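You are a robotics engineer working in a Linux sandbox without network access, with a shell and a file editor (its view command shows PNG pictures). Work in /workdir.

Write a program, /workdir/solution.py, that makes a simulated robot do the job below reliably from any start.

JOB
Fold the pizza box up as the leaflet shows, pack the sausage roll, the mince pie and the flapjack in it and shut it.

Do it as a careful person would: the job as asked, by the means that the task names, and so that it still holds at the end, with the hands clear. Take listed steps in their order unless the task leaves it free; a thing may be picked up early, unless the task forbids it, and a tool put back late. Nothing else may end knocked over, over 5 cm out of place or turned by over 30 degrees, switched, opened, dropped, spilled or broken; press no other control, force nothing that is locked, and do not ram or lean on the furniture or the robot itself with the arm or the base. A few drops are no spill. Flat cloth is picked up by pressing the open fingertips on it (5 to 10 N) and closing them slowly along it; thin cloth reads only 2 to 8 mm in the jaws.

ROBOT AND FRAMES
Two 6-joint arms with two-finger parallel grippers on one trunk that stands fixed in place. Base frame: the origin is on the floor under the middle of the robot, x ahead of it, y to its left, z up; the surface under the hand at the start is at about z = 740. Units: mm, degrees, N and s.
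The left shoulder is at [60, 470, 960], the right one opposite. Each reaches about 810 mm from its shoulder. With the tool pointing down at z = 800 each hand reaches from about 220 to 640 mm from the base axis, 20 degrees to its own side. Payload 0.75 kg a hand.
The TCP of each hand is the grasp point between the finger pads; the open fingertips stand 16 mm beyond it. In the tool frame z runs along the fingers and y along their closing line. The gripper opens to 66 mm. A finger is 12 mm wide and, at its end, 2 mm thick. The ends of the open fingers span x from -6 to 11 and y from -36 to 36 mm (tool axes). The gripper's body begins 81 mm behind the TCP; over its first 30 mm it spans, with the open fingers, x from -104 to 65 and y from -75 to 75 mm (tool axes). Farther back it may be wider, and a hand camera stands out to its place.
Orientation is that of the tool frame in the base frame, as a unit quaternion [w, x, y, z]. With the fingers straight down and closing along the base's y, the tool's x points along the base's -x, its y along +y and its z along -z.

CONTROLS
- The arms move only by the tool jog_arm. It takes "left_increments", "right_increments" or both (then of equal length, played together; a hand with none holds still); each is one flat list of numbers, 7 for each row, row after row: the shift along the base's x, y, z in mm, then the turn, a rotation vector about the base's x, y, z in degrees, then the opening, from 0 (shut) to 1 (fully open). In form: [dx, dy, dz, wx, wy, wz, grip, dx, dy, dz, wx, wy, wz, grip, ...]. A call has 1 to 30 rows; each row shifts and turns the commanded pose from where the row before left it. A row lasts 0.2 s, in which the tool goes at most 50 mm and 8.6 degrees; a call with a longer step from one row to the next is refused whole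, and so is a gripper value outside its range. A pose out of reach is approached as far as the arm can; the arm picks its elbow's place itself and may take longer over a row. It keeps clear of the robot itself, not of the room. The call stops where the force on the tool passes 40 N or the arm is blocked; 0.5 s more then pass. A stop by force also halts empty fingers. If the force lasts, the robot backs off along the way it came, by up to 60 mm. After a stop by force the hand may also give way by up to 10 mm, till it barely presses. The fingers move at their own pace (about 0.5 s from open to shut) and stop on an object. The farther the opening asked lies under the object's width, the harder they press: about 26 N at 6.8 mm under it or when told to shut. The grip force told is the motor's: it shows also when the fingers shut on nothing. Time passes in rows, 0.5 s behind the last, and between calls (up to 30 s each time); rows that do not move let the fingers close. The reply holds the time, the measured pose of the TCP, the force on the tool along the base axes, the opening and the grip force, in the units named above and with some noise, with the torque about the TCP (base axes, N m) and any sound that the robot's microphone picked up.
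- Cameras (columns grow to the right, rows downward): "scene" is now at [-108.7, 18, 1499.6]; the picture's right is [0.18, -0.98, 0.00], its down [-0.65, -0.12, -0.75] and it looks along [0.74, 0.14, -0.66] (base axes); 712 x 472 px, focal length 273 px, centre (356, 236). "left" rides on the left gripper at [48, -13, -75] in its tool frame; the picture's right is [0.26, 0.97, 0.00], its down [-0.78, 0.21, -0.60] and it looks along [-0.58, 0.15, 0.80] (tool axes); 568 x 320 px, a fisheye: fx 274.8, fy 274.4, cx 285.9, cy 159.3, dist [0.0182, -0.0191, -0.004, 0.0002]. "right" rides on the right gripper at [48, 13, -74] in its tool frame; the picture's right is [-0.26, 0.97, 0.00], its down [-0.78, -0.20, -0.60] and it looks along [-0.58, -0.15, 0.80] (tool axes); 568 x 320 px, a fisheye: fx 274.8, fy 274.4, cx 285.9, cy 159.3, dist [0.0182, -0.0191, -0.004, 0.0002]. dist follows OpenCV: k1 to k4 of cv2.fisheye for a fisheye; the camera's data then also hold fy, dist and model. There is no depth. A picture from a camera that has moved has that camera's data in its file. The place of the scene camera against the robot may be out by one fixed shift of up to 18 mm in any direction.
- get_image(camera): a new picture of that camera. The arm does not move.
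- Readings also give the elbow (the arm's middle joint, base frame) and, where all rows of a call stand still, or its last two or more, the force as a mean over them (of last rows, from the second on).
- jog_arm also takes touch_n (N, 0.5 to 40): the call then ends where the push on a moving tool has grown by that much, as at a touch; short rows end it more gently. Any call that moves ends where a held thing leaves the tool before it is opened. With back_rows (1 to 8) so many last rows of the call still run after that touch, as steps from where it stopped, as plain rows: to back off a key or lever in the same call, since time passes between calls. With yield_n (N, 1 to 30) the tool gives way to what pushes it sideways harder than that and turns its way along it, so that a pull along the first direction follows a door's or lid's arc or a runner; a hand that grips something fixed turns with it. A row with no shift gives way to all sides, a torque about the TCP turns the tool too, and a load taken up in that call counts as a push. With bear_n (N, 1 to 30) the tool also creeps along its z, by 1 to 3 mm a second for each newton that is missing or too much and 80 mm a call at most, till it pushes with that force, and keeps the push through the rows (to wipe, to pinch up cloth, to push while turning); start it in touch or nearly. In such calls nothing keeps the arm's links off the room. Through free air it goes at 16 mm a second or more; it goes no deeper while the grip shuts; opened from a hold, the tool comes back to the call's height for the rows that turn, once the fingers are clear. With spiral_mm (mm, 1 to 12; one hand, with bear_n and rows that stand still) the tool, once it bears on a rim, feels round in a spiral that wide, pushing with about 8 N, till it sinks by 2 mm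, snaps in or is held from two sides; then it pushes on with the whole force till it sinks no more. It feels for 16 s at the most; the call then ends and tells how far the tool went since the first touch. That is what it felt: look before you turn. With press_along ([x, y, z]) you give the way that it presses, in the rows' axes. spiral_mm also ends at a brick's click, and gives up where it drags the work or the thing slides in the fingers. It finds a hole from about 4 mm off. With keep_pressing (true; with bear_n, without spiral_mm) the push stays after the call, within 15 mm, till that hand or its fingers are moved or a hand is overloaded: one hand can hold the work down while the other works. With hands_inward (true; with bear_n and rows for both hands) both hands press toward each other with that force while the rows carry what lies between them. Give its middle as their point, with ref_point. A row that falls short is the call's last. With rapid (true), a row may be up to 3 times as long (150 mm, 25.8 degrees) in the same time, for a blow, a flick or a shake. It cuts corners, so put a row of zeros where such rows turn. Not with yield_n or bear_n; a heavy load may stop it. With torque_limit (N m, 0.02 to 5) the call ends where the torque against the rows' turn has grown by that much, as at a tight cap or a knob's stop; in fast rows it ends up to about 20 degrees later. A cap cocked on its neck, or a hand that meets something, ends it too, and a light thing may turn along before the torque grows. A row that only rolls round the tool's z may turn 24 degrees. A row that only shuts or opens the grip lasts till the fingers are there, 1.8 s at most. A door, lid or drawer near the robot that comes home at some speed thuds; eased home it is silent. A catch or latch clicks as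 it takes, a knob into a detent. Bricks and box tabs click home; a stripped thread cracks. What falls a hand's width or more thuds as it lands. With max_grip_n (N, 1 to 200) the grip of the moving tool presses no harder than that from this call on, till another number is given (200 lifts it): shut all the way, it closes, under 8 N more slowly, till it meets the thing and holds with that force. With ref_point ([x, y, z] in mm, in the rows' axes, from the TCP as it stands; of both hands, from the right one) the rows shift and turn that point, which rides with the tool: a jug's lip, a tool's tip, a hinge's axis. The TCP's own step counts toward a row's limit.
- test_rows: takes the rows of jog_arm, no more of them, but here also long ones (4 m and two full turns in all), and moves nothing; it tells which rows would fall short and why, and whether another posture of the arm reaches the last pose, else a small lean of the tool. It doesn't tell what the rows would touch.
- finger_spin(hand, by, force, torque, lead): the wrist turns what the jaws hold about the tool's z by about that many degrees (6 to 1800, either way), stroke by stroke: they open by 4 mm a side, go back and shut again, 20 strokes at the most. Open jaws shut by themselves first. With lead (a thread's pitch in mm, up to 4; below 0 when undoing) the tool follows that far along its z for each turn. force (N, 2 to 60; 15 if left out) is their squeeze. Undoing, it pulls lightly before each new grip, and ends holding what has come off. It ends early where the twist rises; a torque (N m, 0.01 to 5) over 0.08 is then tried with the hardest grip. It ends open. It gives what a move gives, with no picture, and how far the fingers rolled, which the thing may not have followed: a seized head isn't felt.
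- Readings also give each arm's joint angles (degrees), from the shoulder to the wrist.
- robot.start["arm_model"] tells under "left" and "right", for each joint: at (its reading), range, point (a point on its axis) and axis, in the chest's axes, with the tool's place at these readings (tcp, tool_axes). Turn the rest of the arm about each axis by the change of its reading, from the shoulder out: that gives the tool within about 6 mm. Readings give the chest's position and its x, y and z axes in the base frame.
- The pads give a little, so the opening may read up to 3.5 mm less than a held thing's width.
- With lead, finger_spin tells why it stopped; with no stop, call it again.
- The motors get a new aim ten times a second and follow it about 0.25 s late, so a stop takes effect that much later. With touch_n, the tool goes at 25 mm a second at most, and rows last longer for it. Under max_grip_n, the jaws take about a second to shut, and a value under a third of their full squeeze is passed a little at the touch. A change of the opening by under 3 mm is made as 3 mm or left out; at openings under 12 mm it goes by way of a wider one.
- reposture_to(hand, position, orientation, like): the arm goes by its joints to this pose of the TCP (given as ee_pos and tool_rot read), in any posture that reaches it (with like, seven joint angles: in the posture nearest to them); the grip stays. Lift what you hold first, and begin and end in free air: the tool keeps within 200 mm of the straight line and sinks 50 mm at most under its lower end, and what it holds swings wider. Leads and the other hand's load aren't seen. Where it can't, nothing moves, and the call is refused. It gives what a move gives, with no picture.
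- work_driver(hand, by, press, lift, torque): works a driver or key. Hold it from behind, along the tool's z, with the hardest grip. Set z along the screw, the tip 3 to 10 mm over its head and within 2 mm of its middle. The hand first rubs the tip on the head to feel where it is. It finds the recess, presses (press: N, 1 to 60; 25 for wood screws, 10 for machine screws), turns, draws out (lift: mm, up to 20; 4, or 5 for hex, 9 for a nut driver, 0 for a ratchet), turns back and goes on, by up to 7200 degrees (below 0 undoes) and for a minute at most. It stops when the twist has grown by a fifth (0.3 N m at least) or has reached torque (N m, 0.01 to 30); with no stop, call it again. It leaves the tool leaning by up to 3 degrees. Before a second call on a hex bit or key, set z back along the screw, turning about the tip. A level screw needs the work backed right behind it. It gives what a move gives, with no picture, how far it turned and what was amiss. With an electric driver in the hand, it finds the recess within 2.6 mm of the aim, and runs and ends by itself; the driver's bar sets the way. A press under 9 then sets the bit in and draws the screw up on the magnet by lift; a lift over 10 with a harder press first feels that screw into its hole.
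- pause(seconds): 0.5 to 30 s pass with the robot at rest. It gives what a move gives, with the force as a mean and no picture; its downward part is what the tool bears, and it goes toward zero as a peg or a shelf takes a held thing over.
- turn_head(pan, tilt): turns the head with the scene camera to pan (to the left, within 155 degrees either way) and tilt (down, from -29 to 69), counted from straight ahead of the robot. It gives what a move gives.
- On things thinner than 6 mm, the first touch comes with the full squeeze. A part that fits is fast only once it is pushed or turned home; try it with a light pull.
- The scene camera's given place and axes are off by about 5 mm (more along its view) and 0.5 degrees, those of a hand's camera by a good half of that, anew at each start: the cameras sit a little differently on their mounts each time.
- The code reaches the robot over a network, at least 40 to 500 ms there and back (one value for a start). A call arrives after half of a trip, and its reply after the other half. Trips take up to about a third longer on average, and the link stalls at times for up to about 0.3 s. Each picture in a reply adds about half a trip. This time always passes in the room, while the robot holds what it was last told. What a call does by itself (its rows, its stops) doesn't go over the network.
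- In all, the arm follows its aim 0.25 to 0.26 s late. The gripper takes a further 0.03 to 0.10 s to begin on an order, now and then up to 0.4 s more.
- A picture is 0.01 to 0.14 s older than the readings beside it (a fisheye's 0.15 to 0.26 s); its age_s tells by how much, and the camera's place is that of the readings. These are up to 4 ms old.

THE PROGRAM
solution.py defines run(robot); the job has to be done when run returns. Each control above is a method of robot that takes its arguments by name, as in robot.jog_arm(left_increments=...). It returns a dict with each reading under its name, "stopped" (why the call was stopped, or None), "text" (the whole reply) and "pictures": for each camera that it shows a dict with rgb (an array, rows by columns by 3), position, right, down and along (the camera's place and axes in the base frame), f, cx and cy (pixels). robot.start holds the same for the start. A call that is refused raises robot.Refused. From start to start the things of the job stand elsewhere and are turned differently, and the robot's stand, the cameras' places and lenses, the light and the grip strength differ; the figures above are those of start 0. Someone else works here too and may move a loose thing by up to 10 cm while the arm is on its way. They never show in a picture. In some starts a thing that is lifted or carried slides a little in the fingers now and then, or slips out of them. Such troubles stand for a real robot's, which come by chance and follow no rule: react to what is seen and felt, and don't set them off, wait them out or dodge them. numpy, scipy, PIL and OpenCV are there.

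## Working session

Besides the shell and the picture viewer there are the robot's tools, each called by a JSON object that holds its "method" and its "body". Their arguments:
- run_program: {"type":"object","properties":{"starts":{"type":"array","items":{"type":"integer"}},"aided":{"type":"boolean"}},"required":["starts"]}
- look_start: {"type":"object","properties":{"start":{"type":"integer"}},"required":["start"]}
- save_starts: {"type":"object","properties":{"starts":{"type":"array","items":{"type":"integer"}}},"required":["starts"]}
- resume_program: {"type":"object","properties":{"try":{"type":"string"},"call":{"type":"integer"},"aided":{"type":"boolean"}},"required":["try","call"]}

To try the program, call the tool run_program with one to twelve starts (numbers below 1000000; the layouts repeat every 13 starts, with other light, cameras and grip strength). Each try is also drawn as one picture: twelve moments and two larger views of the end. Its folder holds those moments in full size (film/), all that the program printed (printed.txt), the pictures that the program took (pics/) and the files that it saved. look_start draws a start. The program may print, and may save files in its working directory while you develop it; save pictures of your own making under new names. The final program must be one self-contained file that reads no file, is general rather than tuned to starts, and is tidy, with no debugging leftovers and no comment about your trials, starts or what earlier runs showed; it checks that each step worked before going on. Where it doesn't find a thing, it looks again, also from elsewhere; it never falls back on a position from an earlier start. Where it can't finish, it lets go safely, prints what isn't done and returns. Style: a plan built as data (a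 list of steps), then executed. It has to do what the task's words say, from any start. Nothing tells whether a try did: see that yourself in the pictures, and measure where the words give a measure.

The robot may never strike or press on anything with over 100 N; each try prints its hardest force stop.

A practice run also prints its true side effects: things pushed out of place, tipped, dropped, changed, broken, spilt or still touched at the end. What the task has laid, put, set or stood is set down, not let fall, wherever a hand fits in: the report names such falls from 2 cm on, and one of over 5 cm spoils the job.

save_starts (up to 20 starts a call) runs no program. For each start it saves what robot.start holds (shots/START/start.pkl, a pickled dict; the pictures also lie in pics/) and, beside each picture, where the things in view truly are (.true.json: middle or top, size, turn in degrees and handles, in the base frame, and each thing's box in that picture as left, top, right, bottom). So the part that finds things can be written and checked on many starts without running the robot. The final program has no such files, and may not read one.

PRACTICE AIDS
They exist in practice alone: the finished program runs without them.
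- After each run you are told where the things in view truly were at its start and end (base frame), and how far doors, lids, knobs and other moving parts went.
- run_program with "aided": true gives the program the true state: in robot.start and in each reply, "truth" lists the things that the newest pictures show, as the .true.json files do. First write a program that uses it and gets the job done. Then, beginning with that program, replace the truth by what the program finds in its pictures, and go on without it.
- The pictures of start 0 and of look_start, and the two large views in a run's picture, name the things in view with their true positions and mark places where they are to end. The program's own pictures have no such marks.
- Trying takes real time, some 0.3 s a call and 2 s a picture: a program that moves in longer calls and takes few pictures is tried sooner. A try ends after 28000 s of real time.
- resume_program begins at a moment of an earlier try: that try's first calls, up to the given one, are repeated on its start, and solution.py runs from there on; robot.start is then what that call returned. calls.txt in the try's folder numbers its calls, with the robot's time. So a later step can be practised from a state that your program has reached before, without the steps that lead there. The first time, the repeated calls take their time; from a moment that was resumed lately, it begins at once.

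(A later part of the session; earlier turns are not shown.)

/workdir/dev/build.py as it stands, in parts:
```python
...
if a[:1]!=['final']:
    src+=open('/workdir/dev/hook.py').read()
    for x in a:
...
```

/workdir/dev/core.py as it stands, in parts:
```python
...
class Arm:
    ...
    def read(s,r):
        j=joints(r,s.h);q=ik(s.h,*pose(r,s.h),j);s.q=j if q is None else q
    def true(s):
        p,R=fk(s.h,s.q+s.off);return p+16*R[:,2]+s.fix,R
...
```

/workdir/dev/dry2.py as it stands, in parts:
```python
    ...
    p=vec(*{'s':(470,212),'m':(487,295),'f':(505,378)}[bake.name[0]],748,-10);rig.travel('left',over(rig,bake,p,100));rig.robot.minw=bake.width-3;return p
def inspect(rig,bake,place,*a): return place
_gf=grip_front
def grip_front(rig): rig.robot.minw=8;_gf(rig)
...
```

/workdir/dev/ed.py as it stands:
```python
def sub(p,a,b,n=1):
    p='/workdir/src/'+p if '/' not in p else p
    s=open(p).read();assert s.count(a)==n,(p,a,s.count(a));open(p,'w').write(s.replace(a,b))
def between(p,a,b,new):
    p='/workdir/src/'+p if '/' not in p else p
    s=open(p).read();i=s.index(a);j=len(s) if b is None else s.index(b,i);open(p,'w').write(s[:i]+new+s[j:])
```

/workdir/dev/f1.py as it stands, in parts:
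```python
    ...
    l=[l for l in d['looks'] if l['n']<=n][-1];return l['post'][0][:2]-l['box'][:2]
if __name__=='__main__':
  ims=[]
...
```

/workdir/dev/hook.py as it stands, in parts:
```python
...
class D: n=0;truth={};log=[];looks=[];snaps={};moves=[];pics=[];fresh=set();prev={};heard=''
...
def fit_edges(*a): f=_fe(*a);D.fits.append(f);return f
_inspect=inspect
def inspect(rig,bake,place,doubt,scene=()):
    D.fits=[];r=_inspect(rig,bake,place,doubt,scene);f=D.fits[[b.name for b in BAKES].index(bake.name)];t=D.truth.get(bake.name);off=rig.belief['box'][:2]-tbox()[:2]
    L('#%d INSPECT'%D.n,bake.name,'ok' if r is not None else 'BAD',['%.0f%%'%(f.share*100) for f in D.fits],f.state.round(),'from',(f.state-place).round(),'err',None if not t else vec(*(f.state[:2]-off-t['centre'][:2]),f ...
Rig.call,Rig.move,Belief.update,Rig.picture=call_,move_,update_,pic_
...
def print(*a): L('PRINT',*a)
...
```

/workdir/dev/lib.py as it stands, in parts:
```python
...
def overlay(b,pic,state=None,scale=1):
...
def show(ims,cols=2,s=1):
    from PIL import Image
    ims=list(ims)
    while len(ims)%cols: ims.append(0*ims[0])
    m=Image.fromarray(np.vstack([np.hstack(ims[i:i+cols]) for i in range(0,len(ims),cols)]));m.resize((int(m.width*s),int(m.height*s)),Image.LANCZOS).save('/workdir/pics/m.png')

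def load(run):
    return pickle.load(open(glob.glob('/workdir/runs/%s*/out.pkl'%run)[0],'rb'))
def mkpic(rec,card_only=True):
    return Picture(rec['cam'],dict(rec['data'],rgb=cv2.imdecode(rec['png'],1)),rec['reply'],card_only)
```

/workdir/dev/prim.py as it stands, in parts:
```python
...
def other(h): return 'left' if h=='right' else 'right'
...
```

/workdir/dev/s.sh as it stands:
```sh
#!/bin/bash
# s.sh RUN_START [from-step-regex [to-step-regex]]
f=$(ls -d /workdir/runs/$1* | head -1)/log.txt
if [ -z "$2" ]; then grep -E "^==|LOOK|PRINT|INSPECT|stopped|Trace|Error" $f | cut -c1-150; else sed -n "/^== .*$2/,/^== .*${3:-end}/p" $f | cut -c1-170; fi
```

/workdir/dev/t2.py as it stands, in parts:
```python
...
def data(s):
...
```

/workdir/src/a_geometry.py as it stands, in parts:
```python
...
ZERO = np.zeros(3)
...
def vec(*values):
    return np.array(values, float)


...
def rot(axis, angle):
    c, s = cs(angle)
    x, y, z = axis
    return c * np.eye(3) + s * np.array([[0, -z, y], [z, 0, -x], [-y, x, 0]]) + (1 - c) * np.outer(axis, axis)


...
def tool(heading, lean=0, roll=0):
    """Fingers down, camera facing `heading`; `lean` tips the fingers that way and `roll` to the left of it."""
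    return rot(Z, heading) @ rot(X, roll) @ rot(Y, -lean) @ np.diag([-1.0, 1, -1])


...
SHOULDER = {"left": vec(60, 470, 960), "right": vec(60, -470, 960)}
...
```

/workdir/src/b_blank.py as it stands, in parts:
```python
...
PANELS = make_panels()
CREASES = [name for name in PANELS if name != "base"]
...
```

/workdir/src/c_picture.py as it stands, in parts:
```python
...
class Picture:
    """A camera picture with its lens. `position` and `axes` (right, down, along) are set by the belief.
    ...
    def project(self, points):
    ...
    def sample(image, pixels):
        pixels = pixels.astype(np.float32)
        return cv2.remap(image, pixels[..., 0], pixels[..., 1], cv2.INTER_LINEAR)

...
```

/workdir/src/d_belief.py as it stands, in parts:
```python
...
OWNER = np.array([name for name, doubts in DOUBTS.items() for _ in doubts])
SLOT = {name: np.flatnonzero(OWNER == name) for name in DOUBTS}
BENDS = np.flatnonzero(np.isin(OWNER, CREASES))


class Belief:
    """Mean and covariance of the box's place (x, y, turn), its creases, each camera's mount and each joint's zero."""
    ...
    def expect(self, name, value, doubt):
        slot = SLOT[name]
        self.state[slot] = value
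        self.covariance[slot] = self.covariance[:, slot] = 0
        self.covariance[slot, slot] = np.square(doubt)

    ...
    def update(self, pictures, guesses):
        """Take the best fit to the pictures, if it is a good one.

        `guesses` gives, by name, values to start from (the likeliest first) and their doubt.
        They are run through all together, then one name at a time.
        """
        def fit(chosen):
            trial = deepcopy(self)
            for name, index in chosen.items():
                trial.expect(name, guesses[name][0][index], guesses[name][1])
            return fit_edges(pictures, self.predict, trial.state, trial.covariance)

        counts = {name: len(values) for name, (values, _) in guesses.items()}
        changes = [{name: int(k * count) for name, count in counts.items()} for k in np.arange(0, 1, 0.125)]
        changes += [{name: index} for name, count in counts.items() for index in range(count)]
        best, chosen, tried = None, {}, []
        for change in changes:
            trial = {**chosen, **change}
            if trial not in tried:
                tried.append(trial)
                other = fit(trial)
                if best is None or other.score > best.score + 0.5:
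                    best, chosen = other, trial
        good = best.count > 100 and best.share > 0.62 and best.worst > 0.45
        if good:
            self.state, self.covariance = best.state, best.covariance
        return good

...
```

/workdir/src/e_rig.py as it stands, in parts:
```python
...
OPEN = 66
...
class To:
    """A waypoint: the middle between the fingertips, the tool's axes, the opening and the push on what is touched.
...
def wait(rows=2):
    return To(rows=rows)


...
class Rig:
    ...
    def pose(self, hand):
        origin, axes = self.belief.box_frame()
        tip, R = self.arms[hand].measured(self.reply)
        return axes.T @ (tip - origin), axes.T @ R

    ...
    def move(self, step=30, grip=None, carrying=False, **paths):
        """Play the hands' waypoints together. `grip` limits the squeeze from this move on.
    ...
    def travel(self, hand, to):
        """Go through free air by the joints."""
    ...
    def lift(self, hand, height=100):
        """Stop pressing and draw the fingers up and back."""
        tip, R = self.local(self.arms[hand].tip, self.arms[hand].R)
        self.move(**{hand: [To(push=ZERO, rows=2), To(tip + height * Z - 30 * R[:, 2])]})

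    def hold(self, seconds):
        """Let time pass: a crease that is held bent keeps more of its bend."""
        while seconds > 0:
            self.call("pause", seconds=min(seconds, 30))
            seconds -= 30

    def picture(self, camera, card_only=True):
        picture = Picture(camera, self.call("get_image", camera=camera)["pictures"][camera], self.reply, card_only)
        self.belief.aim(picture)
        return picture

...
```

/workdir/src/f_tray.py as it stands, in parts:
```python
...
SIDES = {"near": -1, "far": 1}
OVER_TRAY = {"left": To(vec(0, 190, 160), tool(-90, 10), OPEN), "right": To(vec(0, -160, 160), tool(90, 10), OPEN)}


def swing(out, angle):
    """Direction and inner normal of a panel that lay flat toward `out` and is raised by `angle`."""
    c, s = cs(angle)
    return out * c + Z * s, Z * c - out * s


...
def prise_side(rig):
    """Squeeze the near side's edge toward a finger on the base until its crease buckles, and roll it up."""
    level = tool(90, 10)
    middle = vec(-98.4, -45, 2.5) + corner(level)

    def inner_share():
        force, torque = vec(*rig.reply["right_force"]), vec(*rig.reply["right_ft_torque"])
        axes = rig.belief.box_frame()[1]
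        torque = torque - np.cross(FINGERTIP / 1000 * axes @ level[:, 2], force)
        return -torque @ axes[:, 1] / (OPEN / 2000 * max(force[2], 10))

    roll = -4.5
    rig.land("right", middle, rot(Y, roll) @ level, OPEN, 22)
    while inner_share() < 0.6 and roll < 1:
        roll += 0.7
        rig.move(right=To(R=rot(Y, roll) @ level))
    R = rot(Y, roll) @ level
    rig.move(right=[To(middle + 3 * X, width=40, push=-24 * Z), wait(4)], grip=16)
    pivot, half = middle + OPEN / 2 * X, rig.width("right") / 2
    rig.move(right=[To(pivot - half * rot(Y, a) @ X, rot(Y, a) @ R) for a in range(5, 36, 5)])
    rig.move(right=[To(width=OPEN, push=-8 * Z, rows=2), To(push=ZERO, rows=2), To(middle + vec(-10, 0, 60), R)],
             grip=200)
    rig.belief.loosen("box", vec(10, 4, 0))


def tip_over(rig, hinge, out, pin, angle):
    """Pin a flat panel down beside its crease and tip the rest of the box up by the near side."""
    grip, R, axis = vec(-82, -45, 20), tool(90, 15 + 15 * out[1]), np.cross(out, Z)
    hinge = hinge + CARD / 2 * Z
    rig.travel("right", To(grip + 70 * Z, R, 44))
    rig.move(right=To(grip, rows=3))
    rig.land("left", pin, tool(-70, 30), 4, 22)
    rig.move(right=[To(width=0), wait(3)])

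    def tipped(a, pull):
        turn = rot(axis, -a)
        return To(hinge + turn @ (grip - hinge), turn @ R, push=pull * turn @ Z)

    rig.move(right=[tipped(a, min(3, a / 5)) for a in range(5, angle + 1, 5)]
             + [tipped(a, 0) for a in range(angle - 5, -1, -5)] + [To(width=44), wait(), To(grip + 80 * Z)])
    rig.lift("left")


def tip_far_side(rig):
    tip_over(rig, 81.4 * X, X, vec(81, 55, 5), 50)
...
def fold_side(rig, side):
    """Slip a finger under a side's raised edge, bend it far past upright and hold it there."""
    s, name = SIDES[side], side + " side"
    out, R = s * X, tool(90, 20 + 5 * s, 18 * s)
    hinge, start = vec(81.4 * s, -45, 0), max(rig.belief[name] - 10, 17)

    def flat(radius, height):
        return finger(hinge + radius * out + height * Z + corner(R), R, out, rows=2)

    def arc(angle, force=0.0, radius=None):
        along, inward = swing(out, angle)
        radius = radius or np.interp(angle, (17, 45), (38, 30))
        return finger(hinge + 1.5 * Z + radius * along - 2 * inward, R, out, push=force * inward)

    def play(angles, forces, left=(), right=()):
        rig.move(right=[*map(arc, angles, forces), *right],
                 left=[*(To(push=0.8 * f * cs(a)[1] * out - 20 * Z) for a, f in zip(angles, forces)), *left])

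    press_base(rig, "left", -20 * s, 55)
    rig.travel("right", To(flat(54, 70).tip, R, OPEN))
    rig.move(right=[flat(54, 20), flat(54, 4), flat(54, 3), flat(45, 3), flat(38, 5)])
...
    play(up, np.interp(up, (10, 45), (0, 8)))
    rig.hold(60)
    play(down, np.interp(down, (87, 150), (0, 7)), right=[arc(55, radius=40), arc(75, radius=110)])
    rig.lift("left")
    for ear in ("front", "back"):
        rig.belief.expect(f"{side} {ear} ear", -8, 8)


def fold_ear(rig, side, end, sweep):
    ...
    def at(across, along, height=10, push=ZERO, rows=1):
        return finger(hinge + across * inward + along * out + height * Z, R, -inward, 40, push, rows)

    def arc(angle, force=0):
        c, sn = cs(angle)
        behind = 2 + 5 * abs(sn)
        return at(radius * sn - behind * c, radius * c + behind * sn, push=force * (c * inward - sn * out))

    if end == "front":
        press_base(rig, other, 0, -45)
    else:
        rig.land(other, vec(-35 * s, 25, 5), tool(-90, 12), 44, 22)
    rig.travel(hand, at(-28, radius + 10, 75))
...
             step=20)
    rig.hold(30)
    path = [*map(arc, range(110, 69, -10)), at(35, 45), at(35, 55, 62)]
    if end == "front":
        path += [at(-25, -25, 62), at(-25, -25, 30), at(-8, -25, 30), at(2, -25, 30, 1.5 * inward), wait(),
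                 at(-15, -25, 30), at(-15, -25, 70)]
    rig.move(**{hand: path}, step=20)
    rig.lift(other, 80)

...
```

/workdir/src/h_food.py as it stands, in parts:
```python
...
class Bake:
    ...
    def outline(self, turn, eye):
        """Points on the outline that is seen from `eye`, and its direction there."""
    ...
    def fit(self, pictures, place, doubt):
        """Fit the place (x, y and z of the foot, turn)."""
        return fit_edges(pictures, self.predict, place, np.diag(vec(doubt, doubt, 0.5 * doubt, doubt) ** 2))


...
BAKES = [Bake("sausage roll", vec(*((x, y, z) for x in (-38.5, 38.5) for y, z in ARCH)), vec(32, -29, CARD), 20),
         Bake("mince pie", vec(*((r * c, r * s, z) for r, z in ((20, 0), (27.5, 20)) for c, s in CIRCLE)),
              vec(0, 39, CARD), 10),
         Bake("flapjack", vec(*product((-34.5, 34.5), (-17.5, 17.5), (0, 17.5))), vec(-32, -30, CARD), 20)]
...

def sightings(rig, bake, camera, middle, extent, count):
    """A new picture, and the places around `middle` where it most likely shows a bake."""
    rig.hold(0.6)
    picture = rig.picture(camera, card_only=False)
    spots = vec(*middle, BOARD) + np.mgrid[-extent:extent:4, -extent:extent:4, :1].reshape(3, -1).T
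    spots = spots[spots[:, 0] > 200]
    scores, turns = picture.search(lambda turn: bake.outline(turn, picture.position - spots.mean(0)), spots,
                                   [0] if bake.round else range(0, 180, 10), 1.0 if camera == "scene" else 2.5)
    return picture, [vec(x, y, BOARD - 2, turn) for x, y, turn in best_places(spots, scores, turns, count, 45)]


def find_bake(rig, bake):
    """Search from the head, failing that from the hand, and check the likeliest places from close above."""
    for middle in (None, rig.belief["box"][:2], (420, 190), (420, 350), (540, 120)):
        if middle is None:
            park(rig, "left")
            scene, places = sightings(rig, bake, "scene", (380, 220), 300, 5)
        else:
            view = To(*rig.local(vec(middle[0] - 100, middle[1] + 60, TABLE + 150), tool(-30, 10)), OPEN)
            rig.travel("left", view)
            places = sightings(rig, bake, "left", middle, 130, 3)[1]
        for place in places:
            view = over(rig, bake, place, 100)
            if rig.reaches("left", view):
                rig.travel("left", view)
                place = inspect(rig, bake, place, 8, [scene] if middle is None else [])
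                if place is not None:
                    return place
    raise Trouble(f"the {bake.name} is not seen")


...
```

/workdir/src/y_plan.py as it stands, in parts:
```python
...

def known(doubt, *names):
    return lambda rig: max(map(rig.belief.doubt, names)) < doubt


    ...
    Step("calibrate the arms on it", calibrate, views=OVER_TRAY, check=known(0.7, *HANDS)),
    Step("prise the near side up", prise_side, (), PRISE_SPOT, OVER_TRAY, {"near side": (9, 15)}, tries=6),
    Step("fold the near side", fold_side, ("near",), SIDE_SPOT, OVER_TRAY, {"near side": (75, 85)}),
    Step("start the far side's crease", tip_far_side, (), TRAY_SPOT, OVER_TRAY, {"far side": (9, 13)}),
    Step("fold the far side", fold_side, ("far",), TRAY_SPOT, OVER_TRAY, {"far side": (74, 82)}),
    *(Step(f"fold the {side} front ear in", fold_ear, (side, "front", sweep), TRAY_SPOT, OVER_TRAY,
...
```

```bash
cd /workdir; cat >> dev/lib.py <<'E'
def relook(run,n):
    d=load(run);l=[l for l in d['looks'] if l['n']==n][-1];pics=[mkpic(r) for r in d['pics'] if r['n'] in l['pics']]
    b=Belief();b.state,b.covariance=l['pre'][0].copy(),l['pre'][1].copy();return b,pics,l
E
cat > /tmp/a.py <<'E'
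exec(open('/workdir/dev/lib.py').read())
b,pics,l=relook('064_start5',120)
print(l['guesses'],b['near side'])
for v in (-10,0,8,15,22,27,35):
    t=deepcopy(b);t.expect('near side',v,8);f=fit_edges(pics,b.predict,t.state,t.covariance);print(v,f.state[SLOT['near side']],f.share,f.count,f.score)
    if v==27: g=f
show([overlay(b,p,s) for p in pics for s in (l['post'][0],g.state)],2)
E
python /tmp/a.py
```

```text
{'near side': (array([ 15.  ,   0.13, -14.74]), 8)} -14.738943614695192
-10 [-7.57] 0.804618965325715 961 241.4887247290989
0 [-7.44] 0.8041849334760258 961 240.89433310145336
8 [-7.29] 0.80405440376462 961 239.44150792341281
15 [23.41] 0.825771971462856 921 240.55261506254723
22 [23.48] 0.8257444753970614 921 241.08446128508479
27 [23.49] 0.8257557538096247 921 240.99745848970994
35 [23.58] 0.8258210557321257 921 240.09588889120764
```

View /workdir/pics/m.png

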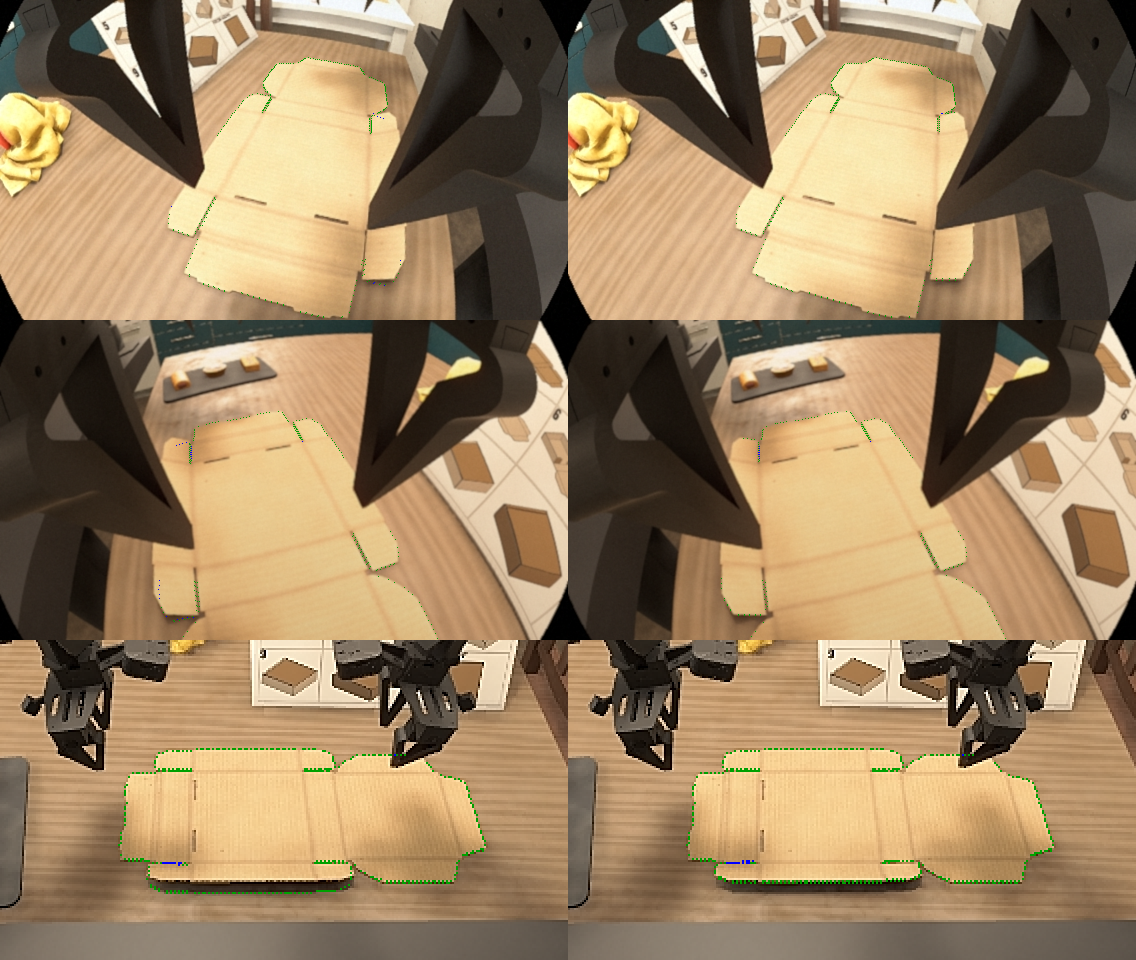

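```bash
cd /workdir; for s in 1 3 7 8 10 11; do echo "--- $s"; f=runs/064_start$s/log.txt; dev/s.sh 064_start$s "roll the inner" "near back" | grep -E "lock_fron|heard|LOOK" | tail -n +3 | cut -c1-125 | sed 's/lock_fron<counted//'; dev/s.sh 064_start$s "lower the lid" | grep -E "tuck_w.* l |LOOK look<look|press_lid|pinch" | tail -n +2| cut -c1-140; done
```

```text
--- 1
#230  l (-1,85,14) e(-1,1,3) F(0,-2,-2) w8.5  to=73 in=108 nfe=90
  #231 heard: click, click
#231  l (-2,85,6) e(-2,-0,-1) F(-2,2,22) w8.5  to=81 in=100
#232  l (4,85,111) e(4,0,1) F(-0,-1,-5) w44.4  
#241 LOOK look<look ok 77%/69%/1242 [388. -57.  -2.] d [-5.1 -2.6 -0.5] fr=89/89 to=92/81 in=100/98 ns=85/~90 nfe=93/90 fs=92
#507 pinch<tuck_wing l (-88,-93,169) e(0,-1,2) F(-3,4,1) w1.8  
#508 tuck_wing<counted l (-67,30,100) e(9,6,-1) F(-1,1,4) w2.1 b(9,-1,-3,1) ba=90 li=55 nw=88 fw=98
#509 tuck_wing<counted l (-94,119,115) e(3,-1,0) F(4,-2,-6) w6.2 b(-1,5,-4,0) nw=86 fw=86
#517 LOOK look<look ok 77%/75%/835 [364. -15. -12.] d [-6.6 -1.8 -0.4] to=87/82 in=103/97 ba=89/91 li=70/68 nw=86/87 fw=83/87
#520 press_lid<counted l (-1,53,45) e(-1,4,-5) F(1,0,12) w39.6  li=92
#528 LOOK look<look ok 77%/73%/1067 [364. -15. -12.] d [-6.9 -1.5 -0.3] to=91/82 li=94/92
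--- 3
#249  l (-1,85,11) e(-1,1,0) F(3,-6,-4) w8.2  to=72 in=108
  #250 heard: click, click
#250  l (-1,85,5) e(-1,0,-2) F(1,-2,22) w9.0  to=80 in=100
#251  l (1,85,111) e(1,0,1) F(2,-2,-5) w44.1  
#260 LOOK look<look ok 81%/78%/1171 [381. -57.  -1.] d [0.  2.4 0.1] fr=89/89 to=89/80 in=93/99 ns=85/~89 nfe=95/90 fs=91/~89
#524 pinch<tuck_wing l (-89,-95,170) e(-0,-0,3) F(-4,5,1) w2.0  
#525 tuck_wing<counted l (-70,29,101) e(6,5,-1) F(-2,3,3) w2.0 b(6,-2,-1,0) ba=87 li=57 nw=90 fw=103
#526 tuck_wing<counted l (-95,120,114) e(2,0,-1) F(4,-2,-8) w7.8 b(0,5,-4,0) nw=86 fw=86
#534 LOOK look<look ok 78%/76%/858 [362. -20. -14.] d [-2.1  1.   0.2] to=89/81 ba=94/91 li=63/66 nw=84/86 fw=91/86
#537 press_lid<counted l (-2,53,44) e(-2,5,-6) F(1,1,12) w39.8  li=92
#545 LOOK look<look ok 77%/73%/1092 [363. -19. -14.] d [-1.2  2.5  0.3] to=91/81 li=93/92 nw=81/88
--- 7
#232  l (-2,80,12) e(-2,-4,1) F(5,-9,-4) w15.6  fr=89 to=77 in=92
#233  l (-1,81,8) e(-1,-4,1) F(3,-5,23) w14.8  to=74 in=97
#234  l (-0,83,6) e(-0,1,-5) F(-4,6,-1) w14.8  to=70 in=105
#235  l (-0,85,6) e(-0,1,-5) F(10,-16,-6) w8.6  
#236  l (-1,85,4) e(-1,0,-3) F(-1,3,21) w8.6  to=78 in=102
#237  l (1,83,9) e(1,1,-2) F(-5,7,2) w13.7  
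#238  l (1,85,9) e(1,1,-2) F(4,-7,-1) w8.6  
  #239 heard: click, click
#239  l (1,85,7) e(1,0,-0) F(4,-6,22) w8.6  
#240  l (2,84,111) e(2,-1,1) F(1,-0,-5) w44.5  in=99
#249 LOOK look<look ok 79%/71%/1257 [384. -54.   1.] d [ 2.1 -3.  -1. ] fr=89/90 to=88/80 in=95/99 ns=85/~89 nfe=99/90 fs=91/
#509 pinch<tuck_wing l (-89,-94,168) e(-0,-1,1) F(-3,5,0) w2.0  
#510 tuck_wing<counted l (-68,30,99) e(8,6,-2) F(-0,0,4) w2.3 b(9,-3,-3,1) ba=91 li=53 nw=88 fw=106
#511 tuck_wing<counted l (-94,120,114) e(3,0,-0) F(4,-1,-7) w6.6 b(0,6,-5,0) nw=86 fw=86
#519 LOOK look<look ok 79%/76%/815 [359. -17. -15.] d [-0.1 -3.6 -0.8] to=90/81 ba=94/91 li=63/66 nw=89/86 fw=95/87
#522 press_lid<counted l (0,54,44) e(0,6,-6) F(1,0,10) w39.4  li=92
#530 LOOK look<look ok 79%/71%/1057 [358. -17. -15.] d [-1.  -3.9 -0.5] to=93/81 li=88/92
--- 8
#232  l (-2,85,12) e(-2,1,1) F(6,-9,-2) w8.4  to=70 in=110
  #233 heard: click, click
#233  l (-2,85,5) e(-2,-0,-2) F(-2,2,22) w8.8  to=80 in=100
#234  l (3,85,111) e(3,0,1) F(1,-0,-5) w44.4  
#243 LOOK look<look ok 76%/69%/1281 [388. -54.  -0.] d [-6.2  0.  -0.4] fr=90/89 to=86/80 in=94/99 ns=89/~91 nfe=97/90 fs=90/
#503 pinch<tuck_wing l (-86,-92,167) e(2,-0,-0) F(-6,10,0) w2.1  
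#504 tuck_wing<counted l (-66,31,101) e(10,7,-0) F(-1,1,3) w2.4 b(11,-2,-5,1) ba=91 li=54 ns=89 nw=86 fw=101
#505 tuck_wing<counted l (-94,119,114) e(3,-1,-1) F(5,-2,-8) w7.0 b(1,7,-6,0) fw=86
#513 LOOK look<look ok 77%/74%/789 [364. -16. -14.] d [-6.5  1.  -0.5] to=88/83 in=88/96 ba=90/91 li=69/67 nw=87/87 fw=95/87
#516 press_lid<counted l (-0,53,45) e(-0,5,-5) F(-1,2,12) w39.5  li=92
#524 LOOK look<look ok 79%/75%/1049 [363. -17. -15.] d [-7.2  0.4 -0.6] to=95/83 in=87/96 li=93/92
--- 10
#232  l (-2,85,11) e(-2,1,-0) F(4,-8,-4) w8.0  to=73 in=108
  #233 heard: click, click
#233  l (-2,85,7) e(-2,0,0) F(-0,-0,25) w8.8  to=80 in=100
#234  l (2,86,112) e(2,1,2) F(1,-0,-4) w44.1  
#243 LOOK look<look ok 76%/66%/1248 [385. -60.   0.] d [ 6.5 -1.   0. ] fr=87/90 to=93/80 in=97/99 ns=86/~89 nfe=89/90 fs=91/
#491 pinch<tuck_wing l (-87,-92,167) e(1,-0,0) F(-6,10,-0) w1.8  
#492 tuck_wing<counted l (-67,30,101) e(9,6,-0) F(-1,0,4) w2.4 b(10,-2,-7,2) li=55 nw=86 fw=100
#493 tuck_wing<counted l (-93,119,113) e(4,-1,-1) F(4,-2,-8) w7.0 b(-2,6,-6,0) ba=91 fw=86
#501 LOOK look<look ok 75%/67%/781 [363. -11. -15.] d [ 7.1  2.8 -0.3] to=88/81 in=92/98 ba=89/91 li=70/67 nbe=91/102 nw=88/86 fw=85/87
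#504 press_lid<counted l (-1,53,45) e(-1,5,-5) F(-1,2,9) w39.9  li=92
#512 LOOK look<look ok 78%/71%/1046 [363. -12. -14.] d [ 6.7  2.1 -0.2] to=93/81 in=92/98 li=95/92
--- 11
#232  l (-1,84,12) e(-1,0,1) F(1,-2,-4) w8.3  to=73 in=108
  #233 heard: click, click
#233  l (-1,84,8) e(-1,-1,1) F(-1,1,24) w8.3  to=80 in=101
#234  l (2,87,112) e(2,2,2) F(0,-0,-5) w44.5  
#243 LOOK look<look ok 77%/69%/1296 [383. -60.  -0.] d [ 2.4  0.5 -0.1] fr=87/90 to=94/79 in=95/100 ns=84/~89 nfe=91/90 fs=90
#478 pinch<tuck_wing l (-86,-94,169) e(2,-1,2) F(-6,10,-0) w1.9  
#479 tuck_wing<counted l (-65,32,101) e(12,8,0) F(-1,2,4) w2.9 b(12,-6,-7,2) ba=90 li=55 nw=86 fw=109
#480 tuck_wing<counted l (-96,118,115) e(1,-1,1) F(5,-2,-8) w7.7 b(-5,5,-7,0) fw=86
#488 LOOK look<look ok 76%/69%/836 [359. -17. -16.] d [1.7 0.  0.2] to=96/80 ba=93/91 li=66/68 nw=86/86 fw=91/87
#491 press_lid<counted l (0,53,46) e(0,4,-3) F(1,0,12) w39.0  li=92
#499 LOOK look<look ok 78%/73%/1062 [358. -18. -16.] d [-0.5 -1.   0.1] to=98/80 in=93/99 li=89/92
```

```bash
cd /workdir; for s in 1 3 5 7 8 9 10 11; do echo "--- $s"; f=runs/064_start$s/log.txt; grep -E "LOOK look<look" $f | sed -E 's/.*\] d \[[^]]*\]//' | grep -oE "(ns|fs|nfe|ffe|fr|nbe|fbe|ba|nw|fw|fl)=[-0-9]+/~?[-0-9]+" | awk '!s[$0]++' | head -34 | tr '\n' ' '; echo; grep -E "LOOK" $f | grep -oE "[0-9]+%/[0-9]+%" | sort | head -1; grep -c "look<bring" $f; grep INSPECT $f | sed -E 's/.*INSPECT (....)[a-z ]* (ok|BAD) (\[[^]]*\]).*err (\[[^]]*\]).*/\1\3\4/' | tr -d "'% " | tr '\n' ' ' | sed -E 's/\[[-0-9.]*\] / /g'; echo; done
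```

```text
--- 1
ns=13/~15 ns=85/~90 fs=11/~12 fs=90/~87 ns=86/~90 nfe=89/93 fs=90/~88 ffe=74/76 fr=7/5 fr=45/44 fr=48/49 fr=89/89 nfe=93/90 fs=92/89 ffe=95/90 nbe=102/104 fbe=95/96 ba=41/~44 fw=54/56 nw=54/56 ba=38/~42 fl=52/54 ba=37/~40 fl=103/103 ba=89/91 nw=86/87 fw=83/87 
76%/70%
6
saus[84,44,78] saus[82,32,77] saus[84,42,81] minc[47,83,55] minc[13,13,18] minc[51,85,55] minc[22,83,29] minc[42,73,36] flap[74,45,83] flap[73,28,83] flap[70,41,76] 
--- 3
ns=12/~15 ns=84/~89 fs=11/~13 fs=84/~82 ns=86/~89 nfe=91/92 ffe=74/75 fr=10/9 fr=45/43 fr=50/49 fr=89/89 ns=85/~89 nfe=95/90 fs=91/~89 ffe=91/90 nbe=103/104 nfe=96/90 fbe=94/94 ba=40/~0 nfe=97/90 fw=54/56 nw=53/56 ba=36/~41 fl=50/54 ba=33/~36 fl=103/103 ba=94/91 nw=84/86 fw=91/86 nw=81/88 
77%/73%
7
saus[86,40,79] saus[84,20,72] saus[86,30,80] minc[56,85,56] minc[22,84,29] minc[48,76,36] flap[71,57,86] flap[9,5,3] flap[69,44,86] flap[64,24,85] flap[70,46,82] 
--- 5
ns=-10/~17 ns=-7/~27 ns=90/~94 nfe=-18/-39 nfe=-14/-39 fs=12/~13 nfe=-17/-39 fs=83/~81 ns=79/~83 nfe=-41/-40 ns=91/~94 nfe=-40/-40 
79%/79%
4

--- 7
ns=10/~13 ns=83/~88 fs=11/~12 fs=83/~81 ns=85/~88 nfe=90/90 ffe=81/80 fr=10/9 fr=44/43 fr=51/49 fr=89/90 ns=85/~89 nfe=99/90 fs=91/~89 ffe=93/90 nfe=98/90 nbe=104/104 fbe=96/96 ba=40/~44 nfe=96/90 fw=55/56 nw=54/56 ba=39/~43 fl=54/53 ba=36/~40 fl=97/98 ba=94/91 nw=89/86 fw=95/87 
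76%/74%
7
saus[85,48,77] saus[84,28,77] saus[86,40,80] minc[50,84,47] minc[18,83,27] minc[43,76,39] flap[70,50,84] flap[70,29,85] flap[68,42,81] 
--- 8
ns=14/~16 ns=88/~91 fs=12/~12 fs=82/~81 ns=89/~91 nfe=93/94 ffe=72/73 fr=10/9 fr=45/43 fr=49/49 fr=90/89 nfe=97/90 fs=90/~89 ffe=98/90 nbe=99/103 fbe=99/102 ba=41/~44 fw=54/56 nw=52/56 ba=41/~42 fl=52/54 fbe=96/102 ba=40/~41 fl=103/104 ba=90/91 nw=87/87 fw=95/87 
76%/69%
7
saus[86,42,78] saus[85,26,78] saus[86,32,83] minc[57,84,53] minc[21,81,26] minc[43,71,34] flap[68,54,85] flap[69,28,85] flap[68,45,83] 
--- 9
ns=13/~16 ns=89/~92 fs=13/~12 fs=93/~94 ffe=-4/-38 fbe=-2/-38 ns=90/~92 nfe=93/94 fs=81/~81 ffe=-34/-35 fbe=-1/-34 ffe=-35/-35 fbe=-2/-34 fs=83/~83 ffe=-31/-31 fbe=-1/-30 fbe=-2/-30 
73%/68%
4

--- 10
ns=12/~15 ns=82/~86 fs=12/~13 fs=84/~82 ns=83/~86 nfe=92/90 ffe=74/75 fr=9/9 fr=45/43 fr=48/49 fr=87/90 ns=86/~89 nfe=89/90 fs=91/~89 ffe=94/90 nbe=100/102 nfe=95/90 fbe=93/95 ba=41/~44 nfe=98/90 nbe=95/102 fw=54/56 nw=54/56 ba=39/~42 fl=51/53 ba=39/~41 fl=103/103 nbe=88/102 nbe=86/102 ba=89/91 nbe=91/102 nw=88/86 fw=85/87 
75%/67%
6
saus[86,36,82] saus[85,23,78] saus[84,41,83] minc[46,84,51] minc[22,79,20] minc[41,76,31] flap[71,54,85] flap[69,27,84] flap[76,34,85] 
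--- 11
ns=10/~12 ns=81/~85 fs=12/~12 fs=83/~82 ns=82/~85 nfe=90/92 ffe=75/76 fr=10/9 fr=45/44 fr=49/49 fr=87/90 ns=84/~89 nfe=91/90 fs=90/~89 ffe=97/90 nbe=104/104 fbe=93/93 ba=41/~43 nfe=96/90 fw=55/56 nw=51/56 ba=42/~43 fl=56/53 ba=40/~41 fl=98/98 ba=93/91 nw=86/86 fw=91/87 
76%/69%
5
saus[86,45,77] saus[84,26,75] saus[86,45,82] minc[45,85,47] minc[19,83,29] minc[45,75,32] flap[69,55,84] flap[72,27,85] flap[72,39,84] 
```

```bash
cd /workdir; python - <<'E'
exec(open('dev/ed.py').read())
sub('f_tray.py','''    up, down = np.linspace(start, 153, 20), np.arange(140, 50, -10)
    play(up, np.interp(up, (10, 45), (0, 8)))
    rig.hold(60)
''','''    up, down = np.linspace(start, 151, 20), np.arange(130, 50, -10)
    play(up, np.interp(up, (10, 45), (0, 8)))
    rig.move(right=To(rig.pose("right")[0], push=6 * swing(out, 140)[1]))
    rig.hold(60)
''')
sub('f_tray.py','''    rig.lift("left")
    for ear in ("front", "back"):
        rig.belief.expect(f"{side} {ear} ear", -8, 8)
''','''    rig.lift("left")
''')
sub('f_tray.py','''    rig.travel(hand, at(-28, radius + 10, 75))
    rig.move(**{hand: [wait(), at(-28, radius, rows=3), *(arc(a, 2) for a in range(-10, 111, 10)), arc(sweep, 3)]},
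             step=20)''','''    start = min(0, rig.belief[f"{side} {end} ear"]) - 30
    rig.travel(hand, To(arc(start).tip + vec(0, 10 * e, 65), R, 40))
    rig.move(**{hand: [wait(), arc(start), wait(1), *(arc(a, 2) for a in np.linspace(start + 20, 110, 13)),
                       arc(sweep, 3)]}, step=20)''')
sub('f_tray.py','''    rig.move(right=[To(width=OPEN, push=-8 * Z, rows=2), To(push=ZERO, rows=2), To(middle + vec(-10, 0, 60), R)],
             grip=200)''','''    rig.move(right=[To(push=-8 * Z, rows=2), To(pivot - OPEN / 2 * rot(Y, 35) @ X, width=OPEN, rows=4),
                    To(push=ZERO, rows=2), To(middle + vec(-10, 0, 60), R)], grip=200)''')
sub('f_tray.py','''OVER_TRAY = {"left": To(vec(0, 190, 160), tool(-90, 10), OPEN), "right": To(vec(0, -160, 160), tool(90, 10), OPEN)}
''','''OVER_TRAY = {"left": To(vec(0, 190, 160), tool(-90, 10), OPEN), "right": To(vec(0, -160, 160), tool(90, 10), OPEN)}
OVER_NEAR = {hand: To(to.tip - 70 * X, to.R, OPEN) for hand, to in OVER_TRAY.items()}
''')
sub('d_belief.py','''            return fit_edges(pictures, self.predict, trial.state, trial.covariance)
''','''            result = fit_edges(pictures, self.predict, trial.state, trial.covariance)
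            result.score -= np.maximum(0, -2 - result.state[ON_TABLE]).sum()
            return result
''')
sub('d_belief.py','''BENDS = np.flatnonzero(np.isin(OWNER, CREASES))
''','''BENDS = np.flatnonzero(np.isin(OWNER, CREASES))
ON_TABLE = np.isin(OWNER, [name for name in CREASES if PANELS[name].parent == "base"])
''')
sub('d_belief.py','''        They are run through all together, then one name at a time.
''','''        They are run through all together, then one name at a time. A wall that dips into the table is a shadow.
''')
sub('y_plan.py','PRISE_SPOT, OVER_TRAY','PRISE_SPOT, OVER_NEAR')
sub('y_plan.py','{"near side": (75, 85)}','upright("near")')
sub('y_plan.py','{"far side": (74, 82)}','upright("far")')
sub('y_plan.py','''def known(''','''def upright(side):
    return {f"{side} side": (74, 84), f"{side} front ear": (0, -30), f"{side} back ear": (0, -30)}


def known(''')
between('h_food.py','def inspect(','def sightings','''def inspect(rig, bake, place, doubt, scene=(), rivals=()):
    """Where the left hand's camera sees this bake near a place; None if it doesn't, or a rival fits better."""
    rig.hold(0.6)
    pictures = [rig.picture("left", card_only=False), *scene]
    own, *others = (kind.fit(pictures, place, doubt) for kind in (bake, *rivals))
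    return own.state if own.share > 0.63 and all(own.score >= other.score for other in others) else None


''')
sub('h_food.py','[scene] if middle is None else [])','[scene] if middle is None else [], BAKES)')
sub('dev/hook.py','''def inspect(rig,bake,place,doubt,scene=()):
    D.fits=[];r=_inspect(rig,bake,place,doubt,scene);f=D.fits[[b.name for b in BAKES].index(bake.name)];''','''def inspect(rig,bake,place,*a):
    D.fits=[];r=_inspect(rig,bake,place,*a);f=D.fits[0];''')
sub('dev/hook.py',"['%.0f%%'%(f.share*100) for f in D.fits]","' '.join('%.0f%%:%.0f'%(f.share*100,f.score) for f in D.fits)")
E
ls shots/12 shots/12/pics; ls runs | grep start12
```

```text
shots/12:
pics
start.pkl

shots/12/pics:
000_left.json
000_left.png
000_left.true.json
000_right.json
000_right.png
000_right.true.json
000_scene.json
000_scene.png
000_scene.true.json
```

View /workdir/shots/12/pics/000_scene.png

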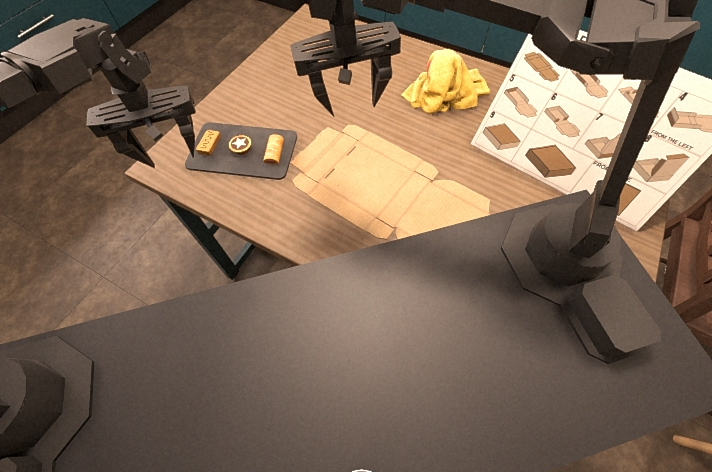

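```bash
cd /workdir; cat > dev/top.py <<'E'
exec(open('/workdir/dev/lib.py').read())
def top(n,spots=()):
    s=pickle.load(open('/workdir/shots/%s/start.pkl'%n,'rb'));p=Picture('scene',s['pictures']['scene'],s)
    g=np.mgrid[900:0:-1,550:-750:-1];P=np.dstack([g[0],g[1],0*g[0]+740.]);im=p.sample(np.asarray(p.data['rgb']),p.project(P)).copy()
    px=lambda x,y:(int(550-y),int(900-x))
    for x in range(100,900,100): cv2.line(im,px(x,550),px(x,-750),(255,255,255),1);cv2.putText(im,str(x),px(x,550),0,.5,(0,255,255))
    for y in range(-700,551,100): cv2.line(im,px(0,y),px(900,y),(255,255,255),1);cv2.putText(im,str(y),px(880,y),0,.5,(0,255,255))
    for (x,y,t),c in zip(spots,((255,0,0),(0,0,255),(0,255,0))):
        for pn in PANELS.values():
            o=pn.outline@rot(Z,t)[:2,:2].T+(x,y);cv2.polylines(im,[np.int32([px(*q) for q in o])],True,c,1)
    for h,sh in SHOULDER.items(): cv2.circle(im,px(*sh[:2]),588,(255,0,255),1)
    return im
if __name__=='__main__': show([top(12,eval(sys.argv[1]))],1,.85)
E
python dev/top.py "[(400,-55,0),(392,-170,15)]"; python - <<'E'
import json
for t in json.load(open('/workdir/shots/12/pics/000_scene.true.json')):
    if 'pizza' not in t['name']: print({k:v for k,v in t.items() if k not in('box',)})
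E
```

```text
Traceback (most recent call last):
  File "<stdin>", line 3, in <module>
TypeError: string indices must be integers, not 'str'
```

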